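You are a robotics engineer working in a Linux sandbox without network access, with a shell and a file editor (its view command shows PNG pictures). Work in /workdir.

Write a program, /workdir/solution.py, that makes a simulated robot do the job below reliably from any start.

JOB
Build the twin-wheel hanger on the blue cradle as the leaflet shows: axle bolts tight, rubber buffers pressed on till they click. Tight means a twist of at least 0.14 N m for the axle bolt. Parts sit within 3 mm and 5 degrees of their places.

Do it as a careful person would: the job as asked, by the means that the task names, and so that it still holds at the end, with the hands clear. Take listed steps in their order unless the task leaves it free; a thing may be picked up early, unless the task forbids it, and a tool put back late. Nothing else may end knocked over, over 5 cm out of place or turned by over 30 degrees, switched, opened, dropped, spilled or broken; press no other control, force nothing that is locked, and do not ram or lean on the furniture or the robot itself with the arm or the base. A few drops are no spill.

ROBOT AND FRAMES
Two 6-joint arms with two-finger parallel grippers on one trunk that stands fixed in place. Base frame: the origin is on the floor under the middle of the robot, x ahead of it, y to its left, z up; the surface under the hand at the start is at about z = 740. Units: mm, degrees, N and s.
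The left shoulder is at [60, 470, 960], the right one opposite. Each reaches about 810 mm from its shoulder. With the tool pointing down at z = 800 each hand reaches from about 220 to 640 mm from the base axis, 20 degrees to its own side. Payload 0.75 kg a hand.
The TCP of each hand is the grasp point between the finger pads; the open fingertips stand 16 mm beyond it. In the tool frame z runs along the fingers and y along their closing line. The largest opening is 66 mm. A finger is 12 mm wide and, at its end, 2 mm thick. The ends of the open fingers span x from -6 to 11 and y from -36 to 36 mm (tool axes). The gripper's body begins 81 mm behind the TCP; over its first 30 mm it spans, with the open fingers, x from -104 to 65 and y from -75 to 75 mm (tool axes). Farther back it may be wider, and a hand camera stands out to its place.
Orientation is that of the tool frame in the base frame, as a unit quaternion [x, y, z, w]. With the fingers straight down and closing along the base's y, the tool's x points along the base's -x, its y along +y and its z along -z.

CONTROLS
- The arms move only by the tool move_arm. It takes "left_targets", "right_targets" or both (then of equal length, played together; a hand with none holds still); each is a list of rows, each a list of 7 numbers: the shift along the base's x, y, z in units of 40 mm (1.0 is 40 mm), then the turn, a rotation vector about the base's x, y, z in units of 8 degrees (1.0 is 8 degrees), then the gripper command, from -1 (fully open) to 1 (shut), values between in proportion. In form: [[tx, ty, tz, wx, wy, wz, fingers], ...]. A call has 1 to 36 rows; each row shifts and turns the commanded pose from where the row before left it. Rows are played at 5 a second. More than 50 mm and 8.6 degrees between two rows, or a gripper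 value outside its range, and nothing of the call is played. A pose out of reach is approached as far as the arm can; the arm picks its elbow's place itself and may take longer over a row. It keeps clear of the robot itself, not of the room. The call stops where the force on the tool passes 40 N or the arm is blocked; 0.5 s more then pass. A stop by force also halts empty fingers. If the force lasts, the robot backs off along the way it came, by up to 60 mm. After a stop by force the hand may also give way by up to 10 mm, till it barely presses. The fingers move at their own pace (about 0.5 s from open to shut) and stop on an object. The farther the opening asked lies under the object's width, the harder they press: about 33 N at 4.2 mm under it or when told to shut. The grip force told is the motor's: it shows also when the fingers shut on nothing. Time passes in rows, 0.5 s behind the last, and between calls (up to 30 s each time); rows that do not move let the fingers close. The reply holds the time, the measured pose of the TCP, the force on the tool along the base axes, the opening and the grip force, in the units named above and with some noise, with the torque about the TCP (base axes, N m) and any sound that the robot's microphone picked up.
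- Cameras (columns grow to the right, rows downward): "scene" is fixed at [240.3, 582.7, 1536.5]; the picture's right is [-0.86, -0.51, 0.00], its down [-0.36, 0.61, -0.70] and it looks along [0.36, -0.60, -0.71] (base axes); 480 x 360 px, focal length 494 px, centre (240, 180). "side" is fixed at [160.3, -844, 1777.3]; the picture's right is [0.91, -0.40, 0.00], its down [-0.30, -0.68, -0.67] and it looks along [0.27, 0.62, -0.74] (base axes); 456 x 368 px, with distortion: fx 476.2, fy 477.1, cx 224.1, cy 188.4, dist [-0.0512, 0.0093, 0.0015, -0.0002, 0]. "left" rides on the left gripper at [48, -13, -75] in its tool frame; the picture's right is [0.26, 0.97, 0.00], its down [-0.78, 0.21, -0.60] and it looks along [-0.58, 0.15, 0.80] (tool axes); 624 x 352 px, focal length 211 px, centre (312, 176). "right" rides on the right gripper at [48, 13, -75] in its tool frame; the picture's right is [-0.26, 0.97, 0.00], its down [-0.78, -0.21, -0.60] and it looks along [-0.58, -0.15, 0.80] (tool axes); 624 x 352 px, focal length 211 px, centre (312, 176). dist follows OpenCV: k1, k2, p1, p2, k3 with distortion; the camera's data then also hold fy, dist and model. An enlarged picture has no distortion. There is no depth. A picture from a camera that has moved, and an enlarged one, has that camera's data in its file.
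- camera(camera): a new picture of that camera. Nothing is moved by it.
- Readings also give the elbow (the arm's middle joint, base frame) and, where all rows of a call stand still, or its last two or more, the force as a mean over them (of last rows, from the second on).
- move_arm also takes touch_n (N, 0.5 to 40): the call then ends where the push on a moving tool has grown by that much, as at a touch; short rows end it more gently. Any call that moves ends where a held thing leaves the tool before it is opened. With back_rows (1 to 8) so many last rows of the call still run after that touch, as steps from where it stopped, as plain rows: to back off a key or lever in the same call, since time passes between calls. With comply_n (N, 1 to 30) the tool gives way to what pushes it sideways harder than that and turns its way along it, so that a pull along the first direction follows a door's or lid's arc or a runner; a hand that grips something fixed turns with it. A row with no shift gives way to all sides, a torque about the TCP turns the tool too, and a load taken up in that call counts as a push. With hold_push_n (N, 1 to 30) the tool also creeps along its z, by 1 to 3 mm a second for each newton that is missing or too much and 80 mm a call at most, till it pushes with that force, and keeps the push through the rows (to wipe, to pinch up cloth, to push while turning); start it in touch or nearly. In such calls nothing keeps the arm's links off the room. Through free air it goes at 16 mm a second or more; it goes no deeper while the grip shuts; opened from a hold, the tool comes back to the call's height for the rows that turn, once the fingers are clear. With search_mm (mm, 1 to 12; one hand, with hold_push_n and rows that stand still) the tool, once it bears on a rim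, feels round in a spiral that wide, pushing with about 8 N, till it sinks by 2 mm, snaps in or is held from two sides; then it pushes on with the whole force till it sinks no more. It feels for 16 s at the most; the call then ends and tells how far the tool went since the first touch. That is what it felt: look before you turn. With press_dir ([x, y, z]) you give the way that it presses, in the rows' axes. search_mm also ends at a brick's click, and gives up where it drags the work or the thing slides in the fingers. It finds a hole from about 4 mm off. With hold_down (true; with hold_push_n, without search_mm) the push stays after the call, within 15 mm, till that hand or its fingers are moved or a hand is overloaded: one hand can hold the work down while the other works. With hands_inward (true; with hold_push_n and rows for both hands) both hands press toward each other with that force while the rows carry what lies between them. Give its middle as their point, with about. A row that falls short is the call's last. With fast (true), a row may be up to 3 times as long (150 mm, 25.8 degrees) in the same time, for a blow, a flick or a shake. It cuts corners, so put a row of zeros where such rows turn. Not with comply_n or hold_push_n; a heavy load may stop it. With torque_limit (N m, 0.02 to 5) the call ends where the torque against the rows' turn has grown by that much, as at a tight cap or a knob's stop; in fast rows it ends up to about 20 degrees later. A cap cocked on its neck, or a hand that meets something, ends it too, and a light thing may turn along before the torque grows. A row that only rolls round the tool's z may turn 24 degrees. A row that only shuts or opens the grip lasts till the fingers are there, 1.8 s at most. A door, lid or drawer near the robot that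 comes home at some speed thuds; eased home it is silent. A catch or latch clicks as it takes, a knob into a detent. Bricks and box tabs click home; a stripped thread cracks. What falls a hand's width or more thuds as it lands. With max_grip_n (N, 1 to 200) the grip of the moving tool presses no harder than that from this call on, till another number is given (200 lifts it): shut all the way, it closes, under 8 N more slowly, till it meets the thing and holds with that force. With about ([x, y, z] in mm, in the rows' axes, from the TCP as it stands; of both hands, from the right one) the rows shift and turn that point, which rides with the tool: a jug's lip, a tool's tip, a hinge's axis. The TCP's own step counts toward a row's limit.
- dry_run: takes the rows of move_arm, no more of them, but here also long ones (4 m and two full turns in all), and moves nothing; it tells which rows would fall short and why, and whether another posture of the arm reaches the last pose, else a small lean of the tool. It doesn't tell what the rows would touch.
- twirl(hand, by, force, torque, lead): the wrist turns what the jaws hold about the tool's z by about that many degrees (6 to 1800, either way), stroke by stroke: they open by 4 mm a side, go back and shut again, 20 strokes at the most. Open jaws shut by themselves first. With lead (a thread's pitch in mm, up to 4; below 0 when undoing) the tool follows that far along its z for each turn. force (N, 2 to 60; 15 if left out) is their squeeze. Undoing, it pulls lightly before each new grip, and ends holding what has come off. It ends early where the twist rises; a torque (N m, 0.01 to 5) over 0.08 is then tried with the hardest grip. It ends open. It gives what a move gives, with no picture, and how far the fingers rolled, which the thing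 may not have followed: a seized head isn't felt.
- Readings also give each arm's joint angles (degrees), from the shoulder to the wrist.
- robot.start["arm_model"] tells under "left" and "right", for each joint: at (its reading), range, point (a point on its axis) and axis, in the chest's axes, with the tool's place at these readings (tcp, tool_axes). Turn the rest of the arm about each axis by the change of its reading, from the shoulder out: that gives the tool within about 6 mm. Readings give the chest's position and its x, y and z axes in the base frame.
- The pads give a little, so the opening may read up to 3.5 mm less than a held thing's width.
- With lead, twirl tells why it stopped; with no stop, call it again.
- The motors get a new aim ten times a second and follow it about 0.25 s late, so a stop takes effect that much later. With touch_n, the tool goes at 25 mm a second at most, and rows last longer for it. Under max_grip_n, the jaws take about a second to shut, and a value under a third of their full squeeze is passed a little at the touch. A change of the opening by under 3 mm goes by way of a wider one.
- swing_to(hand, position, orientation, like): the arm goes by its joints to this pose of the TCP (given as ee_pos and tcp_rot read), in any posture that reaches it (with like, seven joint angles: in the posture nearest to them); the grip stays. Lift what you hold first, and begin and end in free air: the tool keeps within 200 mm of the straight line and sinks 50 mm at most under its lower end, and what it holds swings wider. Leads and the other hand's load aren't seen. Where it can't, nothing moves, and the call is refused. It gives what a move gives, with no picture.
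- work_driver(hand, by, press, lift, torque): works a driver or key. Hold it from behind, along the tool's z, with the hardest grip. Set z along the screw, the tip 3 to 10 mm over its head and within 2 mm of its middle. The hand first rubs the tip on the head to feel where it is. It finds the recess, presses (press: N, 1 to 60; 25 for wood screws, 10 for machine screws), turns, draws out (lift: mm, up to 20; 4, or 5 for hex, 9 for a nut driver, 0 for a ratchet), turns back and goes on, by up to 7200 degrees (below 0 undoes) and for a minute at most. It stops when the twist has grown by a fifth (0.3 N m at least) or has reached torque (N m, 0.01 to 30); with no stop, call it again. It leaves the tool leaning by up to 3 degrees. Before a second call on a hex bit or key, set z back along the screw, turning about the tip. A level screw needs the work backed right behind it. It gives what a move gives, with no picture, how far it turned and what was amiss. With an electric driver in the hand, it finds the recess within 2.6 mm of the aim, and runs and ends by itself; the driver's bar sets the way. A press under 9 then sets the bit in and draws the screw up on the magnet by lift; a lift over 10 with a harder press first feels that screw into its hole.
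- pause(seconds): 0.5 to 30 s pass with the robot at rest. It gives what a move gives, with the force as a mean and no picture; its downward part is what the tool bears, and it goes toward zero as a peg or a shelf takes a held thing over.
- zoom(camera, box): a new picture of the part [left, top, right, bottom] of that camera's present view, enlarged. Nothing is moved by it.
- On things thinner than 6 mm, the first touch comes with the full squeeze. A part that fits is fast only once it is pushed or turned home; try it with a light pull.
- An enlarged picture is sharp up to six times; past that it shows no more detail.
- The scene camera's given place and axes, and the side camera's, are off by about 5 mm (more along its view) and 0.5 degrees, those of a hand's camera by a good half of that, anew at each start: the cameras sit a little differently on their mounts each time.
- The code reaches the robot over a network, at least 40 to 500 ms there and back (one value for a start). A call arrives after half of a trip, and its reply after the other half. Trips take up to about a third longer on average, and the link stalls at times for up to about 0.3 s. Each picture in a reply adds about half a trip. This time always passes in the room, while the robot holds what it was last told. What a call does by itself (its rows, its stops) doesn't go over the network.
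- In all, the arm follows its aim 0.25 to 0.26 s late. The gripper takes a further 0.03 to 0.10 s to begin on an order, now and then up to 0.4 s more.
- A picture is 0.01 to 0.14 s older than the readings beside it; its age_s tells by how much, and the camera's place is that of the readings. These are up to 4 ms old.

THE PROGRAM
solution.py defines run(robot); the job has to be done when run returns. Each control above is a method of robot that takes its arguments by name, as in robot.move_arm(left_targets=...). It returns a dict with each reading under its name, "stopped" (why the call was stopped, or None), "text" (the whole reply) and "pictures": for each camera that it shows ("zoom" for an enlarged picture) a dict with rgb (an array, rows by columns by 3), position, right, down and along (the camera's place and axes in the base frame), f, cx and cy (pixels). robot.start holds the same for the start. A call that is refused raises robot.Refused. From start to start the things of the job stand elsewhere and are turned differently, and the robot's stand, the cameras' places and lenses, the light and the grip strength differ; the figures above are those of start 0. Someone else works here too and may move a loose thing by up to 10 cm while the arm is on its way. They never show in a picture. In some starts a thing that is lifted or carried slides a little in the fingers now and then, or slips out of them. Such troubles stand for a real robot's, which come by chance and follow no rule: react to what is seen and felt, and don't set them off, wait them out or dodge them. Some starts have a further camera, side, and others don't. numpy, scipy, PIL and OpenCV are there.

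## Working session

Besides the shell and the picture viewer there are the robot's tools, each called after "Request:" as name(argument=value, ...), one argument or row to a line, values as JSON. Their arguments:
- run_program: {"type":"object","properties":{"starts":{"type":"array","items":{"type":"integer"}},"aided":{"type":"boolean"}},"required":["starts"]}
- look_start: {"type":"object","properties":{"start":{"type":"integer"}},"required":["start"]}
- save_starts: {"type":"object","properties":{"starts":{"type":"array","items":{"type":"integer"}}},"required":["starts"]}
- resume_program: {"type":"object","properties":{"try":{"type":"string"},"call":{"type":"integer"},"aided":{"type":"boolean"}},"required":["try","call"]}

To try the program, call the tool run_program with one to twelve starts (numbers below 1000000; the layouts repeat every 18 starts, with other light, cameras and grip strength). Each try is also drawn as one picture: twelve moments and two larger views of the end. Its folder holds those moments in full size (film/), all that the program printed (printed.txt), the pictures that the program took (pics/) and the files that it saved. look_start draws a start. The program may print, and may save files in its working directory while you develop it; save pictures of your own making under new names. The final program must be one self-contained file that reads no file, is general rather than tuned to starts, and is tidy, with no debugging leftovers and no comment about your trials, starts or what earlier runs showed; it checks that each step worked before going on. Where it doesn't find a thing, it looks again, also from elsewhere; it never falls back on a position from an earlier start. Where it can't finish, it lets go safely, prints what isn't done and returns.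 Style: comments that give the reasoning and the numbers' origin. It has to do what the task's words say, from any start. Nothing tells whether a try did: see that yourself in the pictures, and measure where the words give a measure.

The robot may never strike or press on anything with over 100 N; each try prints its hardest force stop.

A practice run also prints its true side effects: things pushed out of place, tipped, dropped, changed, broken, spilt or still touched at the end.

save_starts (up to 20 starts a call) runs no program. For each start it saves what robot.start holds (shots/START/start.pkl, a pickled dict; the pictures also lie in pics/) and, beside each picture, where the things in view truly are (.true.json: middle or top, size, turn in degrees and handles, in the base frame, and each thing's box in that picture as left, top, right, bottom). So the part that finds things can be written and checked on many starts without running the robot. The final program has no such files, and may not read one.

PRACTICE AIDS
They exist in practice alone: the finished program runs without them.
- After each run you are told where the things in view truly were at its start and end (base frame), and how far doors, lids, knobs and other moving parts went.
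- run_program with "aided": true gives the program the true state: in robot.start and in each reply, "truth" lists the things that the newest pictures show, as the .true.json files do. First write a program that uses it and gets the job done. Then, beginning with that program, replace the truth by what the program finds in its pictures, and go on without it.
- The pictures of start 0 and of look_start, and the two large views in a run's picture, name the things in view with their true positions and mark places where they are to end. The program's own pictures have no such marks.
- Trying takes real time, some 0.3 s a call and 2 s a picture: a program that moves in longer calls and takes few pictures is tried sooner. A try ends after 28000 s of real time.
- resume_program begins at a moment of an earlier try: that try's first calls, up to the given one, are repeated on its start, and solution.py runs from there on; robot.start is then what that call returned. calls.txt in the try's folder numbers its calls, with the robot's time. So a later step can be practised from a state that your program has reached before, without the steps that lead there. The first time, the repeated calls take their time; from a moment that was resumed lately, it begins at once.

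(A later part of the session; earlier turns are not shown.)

```bash
cd /workdir; cat src/b_shapes.py src/c_vision.py src/d_things.py
```

```text
# ----------------------------------------------------------------------------------------------
# Shapes: each gives its outline as seen from an eye, where rays hit it and how far points are from it
# ----------------------------------------------------------------------------------------------

# Typical colours. Only the direction of the contrast between two of them is used.
COLOURS = dict(bench=(150, 152, 150), blue=(95, 135, 175), wood=(225, 190, 140), dark=(55, 55, 58),
               brass=(150, 108, 20), red=(175, 45, 40), white=(245, 238, 220), zinc=(205, 205, 208),
               steel=(150, 150, 150), black=(18, 18, 17), hole=(30, 27, 22))
MATERIAL = {name: i for i, name in enumerate(COLOURS)}


def along(a, b, step):
    """Points spread along a straight edge, clear of its corners, with their direction."""
    n = max(1, int(norm(b - a) / step))
    s = (np.arange(n)[:, None] + 0.5) / n
    return a + s * (b - a), np.tile(unit(b - a), (n, 1))


def circle(centre, radius, step):
    a = np.linspace(0, 2 * np.pi, max(12, int(2 * np.pi * radius / step)), endpoint=False)
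    out = np.c_[np.cos(a), np.sin(a), 0 * a]
    return centre + radius * out, np.cross(UP, out), out


class Hull:
    """The convex solid round some corners. With creases, edges between two seen faces count too."""

    def __init__(self, corners, material, creases=False):
        self.corners, self.material, self.creases = np.array(corners, float), MATERIAL[material], creases
        hull = ConvexHull(self.corners)
        planes, face = np.unique(hull.equations.round(5) + 0.0, axis=0, return_inverse=True)
        self.normals, self.offsets, face = planes[:, :3], -planes[:, 3], face.ravel()
        self.edges = []
        for i, triangle in enumerate(hull.simplices):
            for k, j in enumerate(hull.neighbors[i]):
                if face[i] < face[j]:
                    a, b = self.corners[np.delete(triangle, k)]
                    forward = np.cross(b - a, self.corners[triangle[k]] - a) @ self.normals[face[i]] > 0
                    self.edges.append((*((a, b) if forward else (b, a)), face[i], face[j]))

    def outline(self, eye, step):
        """Edges run anticlockwise round the faces that are turned to the eye."""
        front = self.normals @ eye > self.offsets
        return [along(*((a, b) if front[f] else (b, a)), step) for a, b, f, g in self.edges
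                if front[f] != front[g] or (self.creases and front[f])]

    def hit(self, eye, rays):
        slope = rays @ self.normals.T
        t = (self.offsets - self.normals @ eye) / np.where(abs(slope) < 1e-9, 1e-9, slope)
        enter = np.where(slope < 0, t, -np.inf).max(1)
        leave = np.where(slope >= 0, t, np.inf).min(1)
        return np.where((enter < leave) & (enter > 0), enter, np.inf)

    def gap(self, X):
        return (X @ self.normals.T - self.offsets).max(1)


def box(x0, x1, y0, y1, z0, z1, material, creases=False):
    return Hull(list(product((x0, x1), (y0, y1), (z0, z1))), material, creases)


class Cylinder:
    """An upright cylinder; ends tells which of its two rims are sharp enough to be measured."""

    def __init__(self, x, y, radius, z0, z1, material, ends=(True, True), creases=False):
        self.centre, self.radius, self.z0, self.z1 = np.array([x, y, 0.0]), radius, z0, z1
        self.material, self.ends, self.creases = MATERIAL[material], ends, creases

    def outline(self, eye, step):
        edges = []
        for z, sign, sharp in ((self.z0, -1, self.ends[0]), (self.z1, 1, self.ends[1])):
            X, T, out = circle(self.centre + z * UP, self.radius, step)
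            wall, face = ((eye - X) * out).sum(1) > 0, sign * (eye[2] - z) > 0
            keep = ((wall != face) | (self.creases and face)) & sharp
            edges.append((X[keep], T[keep] * (sign if face else -sign)))
        d = (eye - self.centre)[:2]
        if norm(d) > 1.3 * self.radius:
            for sign in (1, -1):
                p = self.centre + rz(heading(d) + sign * np.degrees(np.arccos(self.radius / norm(d))))[:, 0] * self.radius
                edges.append(along(*[p + self.z0 * UP, p + self.z1 * UP][::sign], step))
        return edges

    def hit(self, eye, rays):
        o = (eye - self.centre)[:2]
        a, b = np.maximum((rays[:, :2] ** 2).sum(1), 1e-12), rays[:, :2] @ o
        disc = b * b - a * (o @ o - self.radius ** 2)
        root = np.sqrt(np.maximum(disc, 0))
        tz = (np.array([self.z0, self.z1]) - eye[2]) / np.where(abs(rays[:, 2:]) < 1e-9, 1e-9, rays[:, 2:])
        enter, leave = np.maximum((-b - root) / a, tz.min(1)), np.minimum((-b + root) / a, tz.max(1))
        return np.where((disc > 0) & (enter < leave) & (enter > 0), enter, np.inf)

    def gap(self, X):
        return np.maximum(norm(X[:, :2] - self.centre[:2], axis=1) - self.radius, np.maximum(self.z0 - X[:, 2], X[:, 2] - self.z1))


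class Spot:
    """A round mark on a top face, such as the mouth of a hole."""

    def __init__(self, x, y, radius, z, material):
        self.centre, self.radius, self.material = np.array([x, y, z + 0.02]), radius, MATERIAL[material]
        self.creases = True

    def outline(self, eye, step):
        return [circle(self.centre, self.radius, step)[:2]] if eye[2] > self.centre[2] else []

    def hit(self, eye, rays):
        t = (self.centre[2] - eye[2]) / np.minimum(rays[:, 2], -1e-9)
        inside = norm(eye[:2] + t[:, None] * rays[:, :2] - self.centre[:2], axis=1) < self.radius
        return np.where(inside & (t > 0), t, np.inf)

    def gap(self, X):
        return norm(X - self.centre, axis=1)


class Body:
    """A rigid thing: shapes to be measured, further ones that only hide things, and a pose."""

    def __init__(self, name, shapes, hiding=(), T=None):
        self.name, self.shapes, self.hiding, self.T = name, list(shapes), list(hiding), T
        self.held, self.centre = False, np.zeros(3)

    @property
    def p(self):
        return self.T[:3, 3]

    @property
    def middle(self):
        return app(self.T, self.centre)

    def outline(self, eye, step):
        local = app(inv(self.T), eye)
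        found = [(X, D, np.full(len(X), i)) for i, s in enumerate(self.shapes) for X, D in s.outline(local, step)]
        X, D, index = (np.concatenate(part) for part in zip(*found, (np.zeros((0, 3)), np.zeros((0, 3)), np.zeros(0, int))))
        return app(self.T, X), D @ self.T[:3, :3].T, index

    def gap(self, X):
        """How far the nearest of these points is outside the body (a lower bound; below 0 inside)."""
        local = app(inv(self.T), X)
        return min(shape.gap(local).min() for shape in self.shapes + self.hiding)


def cast(bodies, eye, rays):
    """Distance and material of what each unit ray meets first (the bench if nothing else)."""
    depth, material = np.full(len(rays), np.inf), np.full(len(rays), MATERIAL['bench'])
    for body in bodies:
        local, local_rays = app(inv(body.T), eye), rays @ body.T[:3, :3]
        for shape in body.shapes + body.hiding:
            t = shape.hit(local, local_rays)
            material[t < depth] = shape.material
            depth = np.minimum(depth, t)
    return depth, material


# ----------------------------------------------------------------------------------------------
# Pictures, and fitting the outlines of known shapes to the edges in them
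# ----------------------------------------------------------------------------------------------

def tones(rgb):
    """Log brightness and two log colour ratios: their steps don't change with light or colour cast."""
    r, g, b = np.moveaxis(np.log(np.asarray(rgb, np.float32) + 14), -1, 0)
    return np.stack([(r + 2 * g + b) / 4, 1.4 * (r - b), 1.4 * (r + b - 2 * g)], -1)


def contrast_table():
    """For each inner and outer material the direction of the step across their edge; 0 if unknown."""
    t = tones(list(COLOURS.values())) * [0.5, 1, 1]
    table = unit(t[None] - t[:, None])
    steel = MATERIAL['steel']
    for other, name in enumerate(COLOURS):
        if name in ('blue', 'wood', 'brass', 'red'):
            table[steel, other, 0] = table[other, steel, 0] = 0
        elif name not in ('black', 'hole'):       # bright steel mirrors both light and dark
            table[steel, other] = table[other, steel] = 0
    return unit(table)


CONTRAST = contrast_table()


class Picture:
    def __init__(self, data):
        self.rgb = np.ascontiguousarray(data['rgb'])
        self.f, self.centre = data['f'], np.array([data['cx'], data['cy']])
        self.size = np.array(self.rgb.shape[1::-1])
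        u, _, vt = np.linalg.svd(np.array([data['right'], data['down'], data['along']], float).T)
        self.read = pose(data['position'], u @ vt)      # the camera's pose as the motors tell it
        self.tones = tones(cv2.GaussianBlur(self.rgb.astype(np.float32), (0, 0), 0.7))
        self.blocked = np.zeros(self.rgb.shape[:2], np.uint8)

    def project(self, X):
        return X[..., :2] / np.maximum(X[..., 2:], 1e-3) * self.f + self.centre

    def rays(self, uv):
        n = (np.asarray(uv, float) - self.centre) / self.f
        return unit(np.concatenate([n, np.ones_like(n[..., :1])], -1))

    def sample(self, image, uv):
        uv = (uv - 0.5).astype(np.float32)
        return cv2.remap(image, uv[..., 0], uv[..., 1], cv2.INTER_LINEAR, borderMode=cv2.BORDER_REPLICATE)

    def shows(self, uv, margin=3, over_fingers=False):
        inside = ((uv > margin) & (uv < self.size - margin)).all(-1)
        col, row = np.moveaxis(np.clip(uv, 0, self.size - 1).astype(int), -1, 0)
        return inside & (over_fingers | (self.blocked[row, col] == 0))


class View:
    """Pictures that one camera took at rest. T is the best guess of that camera's true pose."""

    def __init__(self, picture, T):
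        self.pictures, self.T, self.read = [picture], T, picture.read
        self.fingers = []       # posed in the camera's frame

    @property
    def p(self):
        return self.T[:3, 3]

    def camera(self, picture):
        return self.T @ inv(self.read) @ picture.read

    def mask_fingers(self, picture):
        step = 4
        uv = np.stack(np.meshgrid(*[np.arange(step / 2, n, step) for n in picture.size]), -1)
        depth, _ = cast(self.fingers, np.zeros(3), picture.rays(uv.reshape(-1, 2)))
        mask = cv2.resize(np.isfinite(depth).reshape(uv.shape[:2]).astype(np.uint8), picture.rgb.shape[1::-1],
                          interpolation=cv2.INTER_NEAREST)
        picture.blocked = cv2.dilate(mask, np.ones((2 * step + 1, 2 * step + 1), np.uint8))

    def project(self, X, picture=None):
        picture = picture or self.pictures[0]
        return picture.project(app(inv(self.camera(picture)), X))

    def on_plane(self, uv, z, picture=None):
        picture = picture or self.pictures[0]
        C = self.camera(picture)
        rays = picture.rays(uv) @ C[:3, :3].T
        return C[:3, 3] + rays * ((z - C[2, 3]) / np.minimum(rays[..., 2], -1e-3))[..., None]


class Edges:
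    """The visible outline points of one body in one picture."""

    def __init__(self, view, picture, body, scene, spacing=5.0):
        self.view, self.picture, self.body = view, picture, body
        C = view.camera(picture)
        eye = C[:3, 3]
        X, D, index = body.outline(eye, float(np.clip(spacing * norm(body.p - eye) / picture.f, 0.5, 6)))
        Xc = app(inv(C), X)
        uv = picture.project(Xc)
        keep = (Xc[:, 2] > 15) & picture.shows(uv, 3, body.held)
        X, D, Xc, uv, index = X[keep], D[keep], Xc[keep], uv[keep], index[keep]
        run = unit(picture.project(Xc + 0.1 * D @ C[:3, :3]) - uv)
        normal = np.c_[-run[:, 1], run[:, 0]]
        # A ray just inside and one just outside the edge tell if it is hidden, and what lies behind it.
        distance = norm(Xc, axis=1)
        side = normal * (0.15 * picture.f / distance)[:, None]
        fingers = [Body(f.name, f.shapes, f.hiding, view.T @ f.T) for f in view.fingers if body.held]
        depth, material = cast([body] + [b for b in scene if b is not body] + fingers, eye,
                               picture.rays(np.r_[uv - side, uv + side]) @ C[:3, :3].T)
        (inside, outside), (inner, outer) = depth.reshape(2, -1), material.reshape(2, -1)
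        own = np.array([s.material for s in body.shapes])[index]
        creases = np.array([getattr(s, 'creases', False) for s in body.shapes])[index]
        keep = (np.minimum(inside, outside) > distance - 1.5) & (inner == own) & ((outer != own) | creases)
        self.X, self.uv, self.normal, self.index = X[keep], uv[keep], normal[keep], index[keep]
        self.local = app(inv(body.T), self.X)
        self.contrast = CONTRAST[own[keep], outer[keep]]

    def __len__(self):
        return len(self.X)

    def profile(self, reach):
        """Strength of an edge of the expected kind at each pixel step across the outline."""
        steps = np.arange(-reach - 1, reach + 2.0)
        uv = self.uv[:, None] + steps[:, None] * self.normal[:, None]
        run = np.c_[self.normal[:, 1], -self.normal[:, 0]][:, None]
        values = sum(self.picture.sample(self.picture.tones, uv + k * run) for k in (-1.3, 0, 1.3)) / 3
        slope = (values[:, 2:] - values[:, :-2]) / 2
        strength = np.where(self.contrast.any(1)[:, None], (slope * self.contrast[:, None]).sum(2), abs(slope[..., 0]))
        return np.maximum(strength, 0) * self.picture.shows(uv[:, 1:-1], 1, self.body.held)

    def jacobian(self, freedom):
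        """Pixels across the outline for a standard deviation of each of the freedom's six moves."""
        sign = sum(1 if thing is self.body else -1 if thing is self.view else 0 for thing in freedom.things)
        if sign == 0:
            return np.zeros((len(self), 6))
        C = self.view.camera(self.picture)
        Xc = app(inv(C), self.X)
        g = np.c_[self.normal, -(self.normal * Xc[:, :2]).sum(1) / Xc[:, 2]] * self.picture.f / Xc[:, 2:] @ C[:3, :3].T
        F = freedom.frame
        return sign * np.c_[g @ F[:3, :3], np.cross(self.X - F[:3, 3], g) @ F[:3, :3] * RAD] @ freedom.root


class Freedom:
    """Bodies or views that may move as one, by 3 shifts and 3 turns in a frame's axes. Sigma gives six
    standard deviations or their covariance; after a fit, doubt is the covariance that is left."""

    def __init__(self, things, sigma, frame=None):
        self.things = things if isinstance(things, list) else [things]
        self.doubt = np.diag(np.maximum(sigma, 1e-4) ** 2) if np.ndim(sigma) == 1 else sigma
        self.root = np.linalg.cholesky(self.doubt)
        self.frame = pose(self.things[0].p) if frame is None else frame.copy()
        self.steps = np.zeros(6)        # how far it has moved, in standard deviations

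    @property
    def moved(self):
        return self.root @ self.steps

    def move(self, steps):
        step = self.root @ steps
        shift = self.frame[:3, :3] @ step[:3]
        motion = pose(shift) @ about(self.frame[:3, 3], rot(self.frame[:3, :3] @ step[3:]))
        for thing in self.things:
            thing.T = motion @ thing.T
        self.frame[:3, 3] += shift
        self.steps = self.steps + steps


FAINT, CLEAR = 0.012, 0.05      # edge strengths (log units a pixel): above the grain, and beyond doubt


def peaks(strength):
    """Local maxima of the profiles: their places to a fraction of a pixel, and how clear each is."""
    left, mid, right = strength[:, :-2], strength[:, 1:-1], strength[:, 2:]
    is_peak = (mid > left) & (mid >= right) & (mid > FAINT)
    place = np.arange(mid.shape[1]) - mid.shape[1] // 2 + 0.5 * (left - right) / np.minimum(left - 2 * mid + right, -1e-9) * is_peak
    return place, is_peak * mid / (mid + CLEAR)


def stacked(edges, freedoms):
    return np.vstack([np.hstack([e.jacobian(f) for f in freedoms]) for e in edges])


def search(edges, freedoms, reach):
    """Cross-entropy search for the move that lays the most outline on edges, far from the first guess."""
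    moved = np.concatenate([f.steps for f in freedoms])
    J = stacked(edges, freedoms)
    strength = np.vstack([e.profile(reach) for e in edges])
    thin = slice(None, None, len(J) // 300 + 1)
    J, strength = J[thin].astype(np.float32), strength[thin]
    strength = np.pad(strength ** 2 / (strength ** 2 + CLEAR ** 2), ((0, 0), (1, 1))).astype(np.float32)
    rng, rows = np.random.default_rng(0), np.arange(len(J))
    draws = rng.normal(size=(3000, len(moved))) - moved
    draws[0] = 0
    for slack in np.geomspace(max(reach / 8, 1.5), 1.0, 7):
        width = 2 * int(slack / 2) + 1
        wide = cv2.GaussianBlur(cv2.dilate(strength, np.ones((1, width))), (2 * int(2 * slack) + 1, 1), slack * 0.7)
        columns = np.clip(np.rint(draws.astype(np.float32) @ J.T) + reach + 1, 0, 2 * reach + 2).astype(int)
        score = wide[rows, columns].mean(1) - 0.003 * ((draws + moved) ** 2).sum(1)
        best = draws[np.argsort(-score)[:30]]
        # New draws round the best ones, scattered so that the outline moves by about the slack.
        scatter = np.linalg.cholesky(np.linalg.inv(J.T @ J / len(J) / (0.6 * slack) ** 2 + 6 * np.eye(len(moved))))
        draws = np.r_[best, best[rng.integers(0, 30, 900)] + rng.normal(size=(900, len(moved))) @ scatter.T]
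    for i, f in enumerate(freedoms):
        f.move(best[0, 6 * i:6 * i + 6])


def fit(views, bodies, freedoms, scene=(), coarse=True):
    """Moves the freedoms till the bodies' outlines lie on the pictures' edges.

    Returns, for each body, the share of its visible outline that was found and the number of points."""
    views = views if isinstance(views, list) else [views]
    scene = list(dict.fromkeys([*bodies, *scene]))

    def outlines():
        found = [Edges(v, p, b, scene) for v in views for p in v.pictures for b in bodies]
        return [e for e in found if len(e)]

    for scale in (2.5, 0.8) if coarse else ():
        edges = outlines()
        if edges:
            spread = norm(stacked(edges, freedoms), axis=1)
            search(edges, freedoms, int(np.clip(scale * np.percentile(spread, 80), 5, 90)))
    result = {b: (0.0, 0) for b in bodies}
    for gate in (5.0, 3.0, 2.0):
        edges = outlines()
        if not edges:
            break
        J = stacked(edges, freedoms)
        place, clear = peaks(np.vstack([e.profile(8) for e in edges]))
        moved = np.concatenate([f.steps for f in freedoms])
        step, rows = np.zeros(len(moved)), np.arange(len(J))
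        for _ in range(6):
            miss = place - (J @ step)[:, None]
            weight = clear * np.maximum(1 - (miss / gate) ** 2, 0) ** 2
            pick = weight.argmax(1)
            # Neighbouring points share their errors, so each counts as if it were 1.5 pixels unsure.
            w = weight[rows, pick] / 1.5 ** 2
            H = J.T @ (J * w[:, None]) + np.eye(len(moved))
            step = np.linalg.solve(H, J.T @ (w * place[rows, pick]) - moved)
        for i, f in enumerate(freedoms):
            own = slice(6 * i, 6 * i + 6)
            f.move(step[own])
            f.doubt = f.root @ np.linalg.inv(H)[own, own] @ f.root.T
        good = (abs(miss[rows, pick]) < 1.3) & (clear[rows, pick] > 0.25)
        owner = np.concatenate([np.full(len(e), bodies.index(e.body)) for e in edges])
        result = {b: (float(good[owner == i].sum() / max((owner == i).sum(), 1)), int((owner == i).sum()))
                  for i, b in enumerate(bodies)}
    return result


# ----------------------------------------------------------------------------------------------
# The things of the job. Sizes were measured in enlarged pictures; each origin is on the underside.
# ----------------------------------------------------------------------------------------------

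BENCH = 740.0
CRADLE_TOP = 16.0
PINS, PIN_TOP = (-25.0, -67.2), 9.0         # x on the cradle; height over its top
FRAME_SEAT = pose([45.0, 0, CRADLE_TOP])    # the frame's origin (middle of its crossbar) on the cradle
PLATE, FORK_UNDER, FORK_TOP, STUD_TOP = 4.0, 23.4, 27.2, 15.5
AXLE_Y, STUD_Y = 50.0, 108.5
SIDES = dict(left=1, right=-1)


def make_cradle():
    z = CRADLE_TOP
    shapes = [box(-90, 89, -122, 122, 0, z, 'blue')]
    shapes += [box(-40, 21, s * 21.5, s * 79.6, z, z + PLATE, 'wood') for s in (1, -1)]
    shapes += [Cylinder(x, 0, 3.4, z + PIN_TOP - 0.1, z + PIN_TOP, 'steel', (False, True)) for x in PINS]
    return Body('cradle', shapes, [Cylinder(x, 0, 4.8, z, z + PIN_TOP - 3, 'steel') for x in PINS])


def make_frame():
    shapes = [box(-22, 22, -118, 118, 0, PLATE, 'dark'), box(-130, -22, -18, 18, 0, PLATE, 'dark')]
    shapes += [Spot(x - FRAME_SEAT[0, 3], 0, 5.35, PLATE, 'steel') for x in PINS]
    for s in (1, -1):
        y0, y1 = s * AXLE_Y - 13, s * AXLE_Y + 13
        shapes += [box(-13, 33, y0, y1, FORK_UNDER, FORK_TOP, 'dark', True), box(29, 33, y0, y1, 0, FORK_UNDER, 'dark'),
                   box(22, 29, y0, y1, 0, PLATE, 'dark'), Spot(0, s * AXLE_Y, 7.1, FORK_TOP, 'steel'),
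                   Spot(0, s * AXLE_Y, 3.85, PLATE, 'hole'), Cylinder(0, s * STUD_Y, 3, PLATE, STUD_TOP, 'steel')]
    frame = Body('frame', shapes)
    frame.centre, frame.radius = np.array([-40, 0, 10]), 110
    frame.corners = np.array([(x, s * y, 0) for x, y in ((-130, 18), (-22, 118), (22, 118), (33, 63)) for s in (1, -1)])
    return frame


# Where the small parts stand on their board: x along it and the height of their undersides.
ON_BOARD, BOARD_ROWS = dict(bush=(25, 20), washer=(-25, 29), buffer=(-75, 20)), (26, -26)


def make_board():
    shapes = [box(-100, 100, -52, 52, 0, 20, 'wood')] + [Spot(75, y, 4.1, 20, 'hole') for y in BOARD_ROWS]
    x, z = ON_BOARD['washer']
    return Body('board', shapes, [Cylinder(x, y, 9, 20, z, 'wood') for y in BOARD_ROWS])


PART_NAMES = ('wheel', 'bush', 'washer', 'bolt', 'buffer')


def hexagon(across_flats, z):
    return [(*rz(30 + 60 * k)[:2, 0] * across_flats / 2 / np.cos(30 * RAD), z) for k in range(6)]


class Part(Body):
    """A round part, upright when its z points up. The fingers hold it at the height grip, where it is
    width wide, and reach below under that height. Rests gives each tilt at which it can lie on a floor,
    with the height of its origin then."""

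    def __init__(self, name):
        self.rests = dict(bush={0: 0, 78: 5.7, 180: 27}, bolt={80: 3.8}, buffer={0: 0, 90: 9, 180: 19}).get(name, {0: 0})
        if name == 'wheel':         # the upper lip of the grooved rim
            self.height, self.grip, self.width, self.below = 18.0, 16.5, 56.0, 10.0
            shapes = [Cylinder(0, 0, 28, 15, 17, 'white', (False, True), True), Spot(0, 0, 7.2, 17, 'hole')]
            hiding = [Cylinder(0, 0, 24, 3, 15, 'white'), Cylinder(0, 0, 28, 0, 3, 'white')]
        elif name == 'bush':        # the flange
            self.height, self.grip, self.width, self.below = 27.0, 25.5, 22.0, 4.5
            shapes = [Cylinder(0, 0, 11, 24, 27, 'brass', creases=True), Cylinder(0, 0, 5.8, 0, 24, 'brass'), Spot(0, 0, 5.3, 27, 'brass')]
            hiding = []
        elif name == 'washer':
            self.height, self.grip, self.width, self.below = 2.0, 1.0, 22.0, 2.8
            shapes, hiding = [Cylinder(0, 0, 11, 0, 2, 'zinc'), Spot(0, 0, 4.3, 2, 'hole')], []
        elif name == 'bolt':        # the head, across its corners
            self.height, self.grip, self.width, self.below = 42.0, 36.0, 22.0, 4.0
            shapes = [Hull(hexagon(19, 30.5) + hexagon(19, 41.2), 'steel', True), Cylinder(0, 0, 4, 0.6, 30.5, 'steel', (False, False)),
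                      Cylinder(0, 0, 3.5, 0, 0.6, 'steel', (True, False))]
            hiding = []
        else:
            self.height, self.grip, self.width, self.below = 19.0, 13.0, 18.0, 6.0
            shapes, hiding = [Cylinder(0, 0, 9, 0, 18, 'red')], []      # its rounded top looks 1 mm lower
        super().__init__(name, shapes, hiding)
        self.centre, self.radius = self.height / 2 * UP, max(self.width, self.height) / 2
        self.corners = np.array(hexagon(self.width, 0) + hexagon(self.width, self.height))

    def resting(self, tilt, yaw):
        """Its pose at rest on a floor at z = 0, its middle over the origin and its top tilted toward the yaw."""
        R = rz(yaw) @ ry(tilt)
        return pose([*(-R[:2, 2] * self.height / 2), self.rests[tilt]], R)


# Cross-sections of a finger in the tool's frame: z, then x from and to, and y from and to, counted from
# half the opening. The first two span its wedge, whose inner face falls back by 4.6 degrees.
TIP_Z, TIP_X = 16.0, (-2.2, 7.7)
FINGER_WEDGE = [(TIP_Z, *TIP_X, 0.15, 1.8), (-58, -25.7, 23.3, 6.15, 31.8)]
FINGER_ROOT = [(-40, -21, 21, 4, 26), (-47, -23, 27, 4, 28), (-53, -25, 30, 4, 30), (-80, -25, 30, 4, 38)]


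def make_fingers(opening, tool):
    def hull(sections, side):
        return Hull([(x, side * y, z) for z, x0, x1, y0, y1 in sections for x in (x0, x1) for y in (y0, y1)], 'black')
    return [Body('finger', [hull(FINGER_WEDGE, s)], [hull(FINGER_ROOT, s)], tool @ pose([0, s * opening / 2, 0])) for s in (1, -1)]
```

```bash
cd /workdir; cat src/f_find.py src/g_plan.py src/h_bench.py
```

```text
# ----------------------------------------------------------------------------------------------
# Finding things: patches of the right colour and shape in a map of the bench give first guesses
# ----------------------------------------------------------------------------------------------

CELL = 3.0
GRID = np.stack(np.meshgrid(np.arange(200, 800, CELL), np.arange(-600, 600, CELL), [0.0], indexing='ij'), -1)[:, :, 0]


def ramp(x, zero, one):
    return np.clip((x - zero) / (one - zero), 0, 1)


def bench_map(view, z):
    """The view's tones as if everything lay at this height, and where it shows the bench at all."""
    picture = view.pictures[0]
    uv = view.project(GRID + z * UP)
    return picture.sample(picture.tones, uv), picture.shows(uv) & (app(inv(view.T), GRID + z * UP)[..., 2] > 0)


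def likeness(t, material):
    """From 0 to 1, how much tones (taken against the bench's grey) look like a material."""
    light, warm, purple = np.moveaxis(t, -1, 0)
    plain = ramp(abs(warm), 0.45, 0.3)
    return dict(blue=ramp(warm, -0.25, -0.5), dark=ramp(light - 2 * purple, -0.15, -0.45) * plain,
                white=ramp(light, 0.15, 0.3) * plain, zinc=ramp(light, -0.05, 0.15) * ramp(abs(warm), 0.3, 0.15),
                wood=ramp(warm, 0.25, 0.4), red=ramp(purple, 0.4, 0.8) * ramp(warm, 0.4, 0.8),
                brass=ramp(warm, 1.0, 1.4) * ramp(purple, 0.2, 0))[material]


def footprint(body, yaw):
    """A template: positive where the body shows its main material from above, negative in a band round it."""
    reach, band = (15, 7) if isinstance(body, Part) else (50, 9)
    xy = np.stack(np.meshgrid(*[np.arange(-reach, reach + 1) * CELL] * 2, [0.0], indexing='ij'), -1).reshape(-1, 3)
    eye = 1e5 * UP
    depth, seen = cast([Body('', body.shapes, body.hiding, pose(R=rz(yaw)))], eye, unit(xy - eye))
    inside = (seen == body.shapes[0].material).reshape(2 * reach + 1, -1)
    covered = np.isfinite(depth).reshape(inside.shape).astype(np.uint8)
    around = cv2.dilate(covered, np.ones((band, band))) > covered
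    return np.float32(inside / inside.sum() - around / around.sum())


def open_map(view, z, known):
    """Tones against the bench's grey, and the cells that are in view and not taken by known things."""
    t, seen = bench_map(view, z)
    taken = np.zeros(seen.shape, np.uint8)
    taken[seen] = cast(known, view.p, unit(GRID[seen] + z * UP - view.p))[0] < np.inf
    return t - view.grey, seen & (cv2.dilate(taken, np.ones((3, 3))) == 0)


def apart(found, distance):
    """The best of the scored places, best first, less those that lie near a better one."""
    best = []
    for guess in sorted(found, key=lambda g: -g[0]):
        if all(norm(guess[1] - other[1]) > distance for other in best):
            best.append(guess)
    return best


def matches(view, body, z, yaws, known):
    """Where the body's footprint matches the map: score (1 at best), place and yaw."""
    t, free = open_map(view, z, known)
    vote = np.float32((likeness(t, list(COLOURS)[body.shapes[0].material]) - 0.5) * free)
    scores = np.array([cv2.filter2D(vote, -1, footprint(body, yaw), borderType=cv2.BORDER_CONSTANT) for yaw in yaws])
    score = scores.max(0)
    tops = np.argwhere((score == cv2.dilate(score, np.ones((9, 9)))) & (score > 0.35))
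    return apart([(score[i, j], GRID[i, j] + z * UP, yaws[scores[:, i, j].argmax()]) for i, j in tops], 20)


def specks(view, known):
    """Steel has no colour of its own. It shows as a speck of light and dark, as big as a bolt, on plain bench."""
    z = BENCH + 8
    t, free = open_map(view, z, known)
    around = cv2.medianBlur(np.uint8(np.clip(128 + 80 * t[..., 0], 0, 255)), 15) / 80 - 1.6
    free &= (abs(t[..., 1]) < 0.4) & (norm(GRID[..., :2] - view.p[:2], axis=-1) < 1.3 * (view.p[2] - z))
    contrast, found = abs(t[..., 0] - around) * free, []
    for level in (0.07, 0.11, 0.17, 0.25):
        mask = cv2.morphologyEx(np.uint8(contrast > level), cv2.MORPH_CLOSE, np.ones((3, 3)))
        mask = cv2.morphologyEx(mask, cv2.MORPH_OPEN, np.ones((2, 2)))
        for contour in cv2.findContours(cv2.dilate(mask, np.ones((3, 3))), cv2.RETR_EXTERNAL, cv2.CHAIN_APPROX_NONE)[0]:
            (j, i), size, _ = cv2.minAreaRect(contour)
            width, length = (np.sort(size) - 1) * CELL
            speck = cv2.drawContours(np.zeros_like(mask), [contour], 0, 1, -1)
            ring = (cv2.dilate(speck, np.ones((7, 7))) > speck) & free
            if 28 < length < 62 and 9 < width < 38 and ring.any() and -0.6 < np.median(t[ring, 0]) < 0.3:
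                alone = 1 - np.sqrt((contrast[ring] ** 2).mean() / (contrast[speck & mask > 0] ** 2).mean())
                found.append((alone * np.exp(-((length - 44) / 14) ** 2 - ((width - 22) / 12) ** 2), GRID[round(i), round(j)] + z * UP, 0))
    return apart([guess for guess in found if guess[0] > 0.15], 25)


def match_bolt(view, place, floor, known):
    """The poses of a lying bolt near a place that look most like the picture, each with its correlation.

    A bolt's outline is faint against the bench, but its shading is steady: bright steel is the lighter, the
    higher the ray points that it mirrors. That is drawn for each heading and slid over the picture."""
    bolt, picture, step, half = Part('bolt'), view.pictures[-1], 0.8, 38
    X = place + np.stack(np.meshgrid(*[np.arange(-70, 71) * step] * 2, [0.0]), -1)[:, :, 0] @ turn_onto(UP, view.p - place).T
    rays, uv = unit(X - view.p), view.project(X, picture)
    t = picture.sample(cv2.GaussianBlur(picture.tones, (0, 0), 0.4 * step * picture.f / norm(view.p - place)), uv) - view.grey

    def grown(mask, mm):
        return cv2.distanceTransform(np.uint8(~mask), cv2.DIST_L2, 3) * step <= mm

    def detail(image, valid):
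        blurred = [cv2.GaussianBlur(np.float32(x), (0, 0), 4 / step) for x in (image * valid, valid)]
        return np.float32(np.clip(image - blurred[0] / (blurred[1] + 1e-3), -0.4, 0.4) * valid)

    others = np.isfinite(cast(known, view.p, rays.reshape(-1, 3))[0]).reshape(uv.shape[:2]) & (floor < BENCH + 1)
    plain = picture.shows(uv) & ~grown(others, 1.5) & ~grown(abs(t[..., 1]) > 0.45, 1)
    seen = detail(t[..., 0], plain)
    found, middle = [], rays[70 - half:71 + half, 70 - half:71 + half]
    for yaw in range(0, 360, 10):
        bolt.T = pose([*place[:2], floor]) @ bolt.resting(80, yaw)
        depth = cast([bolt], view.p, middle.reshape(-1, 3))[0].reshape(middle.shape[:2])
        own = np.isfinite(depth)
        normals = unit(np.cross(*np.gradient(middle * np.where(own, depth, depth[own].max())[..., None], axis=(0, 1))))
        mirrored = middle[..., 2] - 2 * (middle * normals).sum(-1) * normals[..., 2]
        drawn = np.where(own, 0.28 * mirrored - 0.2 + 0.6 * np.maximum(mirrored, 0) ** 4, -0.15 * grown(own, 2.5))
        window = np.float32(grown(own, 9))
        drawn = detail(cv2.GaussianBlur(drawn, (0, 0), 0.6), np.ones_like(own))
        slide = lambda image, template: cv2.matchTemplate(image, template, cv2.TM_CCORR)
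        score = slide(seen, drawn) / np.sqrt((slide(seen ** 2, window) + 1) * (drawn ** 2).sum())
        i, j = np.unravel_index(score.argmax(), score.shape)
        ray = rays[i + half, j + half]
        found.append((score[i, j], pose(view.p + ray * (place[2] - view.p[2]) / ray[2] - place) @ bolt.T))
    tops = [this for i, this in enumerate(found) if this[0] >= max(found[i - 1][0], found[(i + 1) % len(found)][0], 0.25)]
    return sorted(tops, key=lambda top: -top[0])[:4]


# ----------------------------------------------------------------------------------------------
# Choosing an arm and a grip. With the tool upright an arm doesn't reach the axles, so the tool leans.
# ----------------------------------------------------------------------------------------------

FORK_GRIP, FORK_WIDTH = np.array([-6.0, AXLE_Y, FORK_TOP - 2]), 26.0      # near the frame's centre of weight in x
TIP = np.array([np.mean(TIP_X), 0, TIP_Z])
ROOM = 7.0          # each finger's room at the side of a thing that it goes down to
HOVER = 35.0        # the height over a grip or a seat from which the hand looks


@lru_cache
def hand_points(opening):
    """Points on the fingers, and on the gripper's body as the task gives it, in the tool's frame."""
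    (z0, *tip), (z1, *root) = FINGER_WEDGE
    fingers = []
    for z in (16, 13, 10, 6, 2, -3, -9, -16, -24, -34, -46, -58):
        x0, x1, y0, y1 = np.add(tip, np.subtract(root, tip) * (z - z0) / (z1 - z0))
        fingers += [(x, s * (y + opening / 2), z) for x in np.linspace(x0, x1, 4) for y in (y0, y1) for s in (1, -1)]
    return np.array(fingers), np.array(list(product(np.linspace(-104, 65, 8), np.linspace(-75, 75, 7), (-81, -111))))


def pad_point(lean, below):
    """The middle of the finger's level chord at the height below over its lowest corner, in the tool's frame."""
    lean = wrap(lean, 180)
    down = np.array([np.sin(lean * RAD), np.cos(lean * RAD)])
    (z0, a0, b0, *_), (z1, a1, b1, *_) = FINGER_WEDGE
    corners = np.array([(a1, z1), (a0, z0), (b0, z0), (b1, z1)])
    depth = corners @ down - (corners @ down).max() + below
    ends = [p + (q - p) * d / (d - e) for p, q, d, e in zip(corners, corners[1:], depth, depth[1:]) if (d > 0) != (e > 0)]
    x, z = np.mean(ends, axis=0)
    return np.array([x, 0, z])


def grips(thing, T):
    """Ways to grip a thing that has this pose: a key, which is the same for grips that hold it alike, the
    width between the fingers, and tool poses, each with a cost for being askew."""
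    tilt = angle(T[:3, 2], UP)
    lying = 45 < tilt < 135

    def placed(point, pad, turns, skews=(0,)):
        """A lying part swings round between the closing fingers, so they may come down on it askew."""
        turns = [(skew, rz(skew) @ T[:3, :3] @ R) for R in turns for skew in skews]
        return [((skew / 14) ** 2 + (R[2, 1] / 0.22) ** 2, pose(app(T, point) - R @ pad, R)) for skew, R in turns if R[2, 2] < -0.5]

    for lean in (lean for lean in range(-175, 180, 5) if abs(abs(lean) - tilt) < 60):       # against the thing's axis
        if not isinstance(thing, Part):
            for side, spin in product((1, -1), (0, 180)):
                yield (lean, (side, spin)), FORK_WIDTH, placed(FORK_GRIP * [1, side, 1], pad_point(lean, 7), [tool_axes(spin, lean)])
        elif not lying:
            yield (lean, 'top'), thing.width, placed(thing.grip * UP, pad_point(lean, thing.below), [tool_axes(a, lean) for a in range(0, 360, 6)])
        else:
            turns = [tool_axes(heading(T[2, :2]) + side + roll, lean) for side in (0, 180) for roll in (0, 12, -12)]
            yield (lean, 'top'), thing.width, placed(thing.grip * UP, TIP - [0, 0, 4], turns, (0, 15, -15))
            if thing.name == 'bolt' and lean % 10 == 0:
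                yield (lean, 'shank'), 8.0, placed(22 * UP, TIP - [0, 0, 3], turns, (0, 20, -20))
    if thing.name == 'bolt' and lying:      # the head is pinched like a coin, with the fingertips just clear of the shank
        turns = [T[:3, :3].T @ tool_axes(heading(T[:3, 2]) + side, lean) for side in (90, -90) for lean in range(-55, 60, 5)]
        yield (90, 'pinch'), 11.5, placed(thing.grip * UP, TIP + [0, 0, 4.5], turns, (0, 12, -12, 24, -24))


def raised(T, height):
    return pose(height * UP) @ T


def allowed(q):
    return (q > LOWEST).all() and (q < HIGHEST).all()


def strain(arm, T):
    """How awkward a tool pose is; infinite if it, or the one over it, is out of reach."""
    q = arm.joints(T)
    if not (allowed(q) and allowed(arm.joints(raised(T, 70)))):
        return np.inf
    sight = angle(T[:3, :3] @ ([0, 0, 12] - arm.mount[:3, 3]), -UP)        # a flat view tells little about distance
    return ((max(55 - q[2], 0) / 14) ** 2 + (max(q[1] - 63, 0) / 4) ** 2 + (max(28 - q[4], 0) / 10) ** 2
            + (q[3] / 70) ** 2 + 0.5 * (q[5] / 160) ** 8 + (angle(T[:3, 2], -UP) / 35) ** 2 + (sight / 50) ** 4)


class Room:
    """What the hand has to keep clear of: the bench, the known things and the leaflet.

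    The leaflet stands behind the cradle and behind every part, and leans back by 30 degrees or more."""

    def __init__(self, bodies, leaflet):
        self.bodies, self.leaflet = bodies, leaflet

    def gap(self, X, without=None):
        near = [b.gap(X) for b in self.bodies if b is not without and b.T is not None and not b.held]
        height = X[:, 2] - BENCH
        return min(height.min(), ((self.leaflet - X[:, 0]) * np.cos(30 * RAD) + height * np.sin(30 * RAD)).min(), *near)

    def crowding(self, T, opening, thing):
        """A cost for a hand that comes close to other things; infinite if it meets them."""
        fingers, body = (self.gap(app(T, X), thing) for X in hand_points(opening))
        return np.inf if fingers < -2.1 or body < 5 else (max(2.5 - fingers, 0) / 2) ** 2 + (max(20 - body, 0) / 10) ** 2

    def easiest(self, arm, poses, width, thing):
        """The best of some tool poses: its cost, the pose and the opening to go down with."""
        best = np.inf, None, None
        for cost, T in sorted(((strain(arm, T) + askew, T) for askew, T in poses), key=lambda pair: pair[0]):
            for room, dearer in ((ROOM, 0), (3, 1.5)):
                if cost + dearer < best[0]:
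                    total = cost + dearer + self.crowding(T, min(width + 2 * room, FULLY_OPEN), thing)
                    best = min(best, (total, T, min(width + 2 * room, FULLY_OPEN)), key=lambda option: option[0])
        return best

    def reaches(self, arms, thing, T, keys=None):
        """For each arm and kind of grip that can hold the thing in this pose, the easiest way to."""
        found = {(arm, key): (*self.easiest(arm, poses, width, thing), width)
                 for key, width, poses in grips(thing, T) for arm in arms if keys is None or (arm, key) in keys}
        return {key: way for key, way in found.items() if way[0] < np.inf}


def best_carry(here, there):
    """The cheapest grip that serves at both ends: its cost, arm and key."""
    return min(((here[k][0] + there[k][0] + 2 * (k[1][1] == 'pinch'), *k) for k in here if k in there),
               key=lambda carry: carry[0], default=(np.inf, None, None))


# ----------------------------------------------------------------------------------------------
# The bench: what is known to lie where, going about over it, and searching it
# ----------------------------------------------------------------------------------------------

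# Poses from which the hands' cameras together show the whole bench: for each arm three rows (y), and in
# each row three places (x, lean). The middle one of the first row shows the cradle.
LOOKOUT_ROWS, LOOKOUT_PLACES = dict(left=(260, 110, 400), right=(-170, -330, -20)), ((420, 5), (330, -5), (500, 15))
CARRY_HEIGHT = BENCH + 72       # clears a bolt that stands in the hanger, the tallest thing at 63 mm
FOUND = 0.6                     # the share of a thing's outline that has to lie on edges


class Bench:
    def __init__(self, robot):
        self.arms = [Arm(robot, side) for side in SIDES]
        self.cradle, self.frame, self.board = make_cradle(), make_frame(), make_board()
        self.loose, self.built = [], []      # the parts that were found, and what is already on the cradle

    @property
    def known(self):
        return [b for b in dict.fromkeys([self.cradle, self.frame, self.board, *self.built, *self.loose]) if b.T is not None]

    def room(self, *things):
        behind = [app(thing.T, thing.corners)[:, 0].max() + 12 for thing in things if thing]
        return Room(self.known, max([(self.cradle.p[0] if self.cradle.T is not None else 550) + 95, *behind]))

    # ---- going about ----

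    def park_pose(self, arm):
        return pose([320, 470 * SIDES[arm.side], 1000], tool_axes(0, 0))

    def park(self, arm):
        if norm(arm.T[:3, 3] - self.park_pose(arm)[:3, 3]) > 40:
            self.travel(arm, self.park_pose(arm))

    def use(self, arm):
        for other in self.arms:
            if other is not arm:
                self.park(other)

    def travel(self, arm, goal, opening=None):
        """Straight up, across by the joints and straight down. Where the way across would dip or swing out
        toward the leaflet, it is taken higher or nearer to the shoulder."""
        points = np.vstack([*hand_points(FULLY_OPEN), *([app(arm.in_hand, arm.part.corners)] if arm.part else [])])
        reach = max(app(T, points)[:, 0].max() - (app(T, points)[:, 2].min() - BENCH) / 2 for T in (arm.T, goal))
        room = Room([], max(self.room().leaflet, reach))
        for higher, nearer in product((0, 40, 90), (0, 25, 50)):
            up, over = (raised(T, max(CARRY_HEIGHT + higher - app(T, points)[:, 2].min(), 0)) for T in (arm.T, goal))
            a, b = (np.clip(arm.joints(T), LOWEST, HIGHEST) for T in (up, over))
            fold = nearer * np.array([0, -0.8, 1, 0, 0, 0])
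            across = [a + (b - a) * s + fold * np.sin(np.pi * s) for s in np.linspace(0, 1, 21)]
            clouds = [app(arm.local @ arm.model(q), points) for q in across]
            if all(X[:, 2].min() > CARRY_HEIGHT - 8 and room.gap(X) > 0 for X in clouds):
                break
        arm.follow(np.clip([*arm.line(up), *across, *arm.line(goal, over)], LOWEST - 3, HIGHEST + 1), 30 if arm.part else 45, opening=opening)

    # ---- looking about ----

    def orient(self, arm, view):
        """Corrects the arm's idea of where it is by the cradle in this view; tells if that could be done."""
        start = view.T = arm.model(view.q) @ arm.mount
        freedom = Freedom(view, arm.camera_doubt(view.q))
        share, count = fit(view, [self.cradle], [freedom], self.known)[self.cradle]
        if share < FOUND or count < 40:
            view.T, freedom.doubt = start, arm.camera_doubt(view.q)
        arm.believe(view, freedom.doubt)
        return view.T is not start

    def lookouts(self, arms, near=None):
        """Takes the arms to one lookout after another, the nearest to a place first, and gives their views."""
        places = [(arm, x, LOOKOUT_ROWS[arm.side][row], lean) for row in range(3) for arm in arms for x, lean in LOOKOUT_PLACES]
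        if near is not None:
            places.sort(key=lambda place: np.hypot(place[1] + 70 + 4 * place[3] - near[0], (place[2] - near[1]) / 2))
        for arm, x, y, lean in places:
            self.use(arm)
            self.travel(arm, pose([x, y, 1000], tool_axes(-15 * SIDES[arm.side], lean)), FULLY_OPEN)
            yield arm, arm.look()

    def begin(self):
        """Parks the arms, and has each find its camera's mount, the bench's grey and the cradle."""
        for arm in self.arms:
            arm.swing(arm.joints(self.park_pose(arm)))
        for arm in self.arms:
            for _, view in self.lookouts([arm]):
                if arm.grey is None:
                    arm.find_mount(view)
                    t, seen = bench_map(view, BENCH)
                    arm.grey = view.grey = np.median(t[seen], axis=0)
                if self.cradle.T is None:
                    best = matches(view, self.cradle, BENCH + CRADLE_TOP, [0], [])[:1]
                    self.cradle.T = pose([*best[0][1][:2], BENCH]) if best else None
                if self.cradle.T is not None and self.orient(arm, view):
                    self.scan(arm, view)
                    break
                if arm is self.arms[0]:
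                    self.cradle.T = None
            else:
                raise Trouble('the cradle is not to be found')

    def missing(self):
        names = [thing.name for thing in (self.frame, self.board) if thing.T is None]
        return names + [name for name in PART_NAMES if sum(part.name == name for part in self.loose + self.built) < 2]

    def search(self, names, near=None):
        """Looks round till these things are all found."""
        wanted = lambda: set(names) & set(self.missing())
        if wanted():
            for arm, view in self.lookouts(self.arms if 'frame' in wanted() else self.arms[::-1], near):
                self.orient(arm, view)
                self.scan(arm, view)
                if not wanted():
                    break

    def scan(self, arm, view):
        """Tries the guesses that a view gives for all that is missing."""
        for name in ('frame', 'board', *PART_NAMES):
            if name not in self.missing() or (name in ON_BOARD and self.board.T is None):
                continue
            if name == 'frame':
                guesses = matches(view, self.frame, BENCH + 18, range(0, 360, 10), self.known)[:1]
            elif name == 'board':
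                guesses = matches(view, self.board, BENCH + 20, range(-90, 90, 10), self.known)[:1]
            elif name == 'bolt':
                guesses = specks(view, self.known)[:8]
            else:
                guesses = matches(view, Part(name), BENCH + 16, [0], self.known if name == 'wheel' else self.built[1:] + self.loose)[:4]
            for score, place, yaw in guesses:
                if name in self.missing() and (name == 'bolt' or score > 0.48):
                    close = copy(view)
                    close.pictures = view.pictures[:1]
                    arm.enlarge(close, place, 125 if name in ('frame', 'board') else 45)
                    if name == 'frame':
                        self.identify_frame(close, place, yaw)
                    elif name == 'board':
                        self.identify_board(close, place, yaw)
                    else:
                        self.identify_part(close, place, name)

    def identify_frame(self, view, place, yaw):
        self.frame.T = pose([*place[:2], BENCH + 10], rz(yaw))        # it lies on a wooden rest, not always level
        share, count = fit(view, [self.frame], [Freedom(self.frame, [6, 6, 5, 4, 4, 4])], self.known)[self.frame]
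        if share < FOUND or count < 200:
            self.frame.T = None

    def identify_board(self, view, place, yaw):
        """The board is the same both ways round; the parts on it tell its ends apart."""
        options = []
        for turn in (yaw, yaw + 180):
            board = make_board()
            board.T, parts = pose([*place[:2], BENCH], rz(turn)), [Part(name) for name in ON_BOARD for _ in BOARD_ROWS]
            for part, y in zip(parts, BOARD_ROWS * 3):
                part.T = board.T @ pose([ON_BOARD[part.name][0], y, ON_BOARD[part.name][1]])
            fit(view, [board, *parts], [Freedom([board, *parts], [5, 5, 1, 0, 0, 4])], self.known)
            found = fit(view, [board, *parts], [Freedom(part, [1, 1, 0, 0, 0, 0]) for part in parts], self.known, coarse=False)
            if found[board][0] > FOUND and min(count for _, count in found.values()) > 8:
                options.append((sum(share for share, _ in found.values()), board.T, [part for part in parts if found[part][0] > 0.5]))
        if options:
            _, self.board.T, parts = max(options, key=lambda option: option[0])
            self.loose += [part for part in parts if all(norm(part.p - other.p) > 10 for other in self.loose)]

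    def floor(self, place):
        """The height of what lies under a place."""
        return 1e4 - min(cast([b for b in self.known if not b.held], place * [1, 1, 0] + 1e4 * UP, -UP[None])[0][0], 1e4 - BENCH)

    def identify_part(self, view, place, name):
        """Fits the part in each way that it can rest. A bolt has to match by its shading as well."""
        part, options = Part(name), [(0, None)]
        for _ in range(3):
            place = view.p + (place - view.p) * (self.floor(place) + min(part.height / 2, 8) - view.p[2]) / (place[2] - view.p[2])
        floor = self.floor(place)
        if name == 'bolt':
            guesses = [(likeness - 0.3, T) for likeness, T in match_bolt(view, place, floor, self.known)]
        else:
            guesses = [(0, pose([*place[:2], floor]) @ part.resting(tilt, yaw))
                       for tilt in part.rests for yaw in (range(0, 360, 30) if 0 < tilt < 180 else [0])]
        for bonus, part.T in guesses:
            sigma = [1.2, 1.2, 1, 0, 0, 6] if name == 'bolt' else [3.5, 3.5, 1, 0, 0, 12]
            share, count = fit(view, [part], [Freedom(part, sigma, pose(part.middle))], self.known)[part]
            options.append(((share + bonus) * (count > (80 if name == 'bolt' else 30)), part.T))
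        score, part.T = max(options, key=lambda option: option[0])
        if score > 0.7 and all(norm(part.middle - other.middle) > 12 for other in self.loose + self.built[1:]):
            self.loose.append(part)
```

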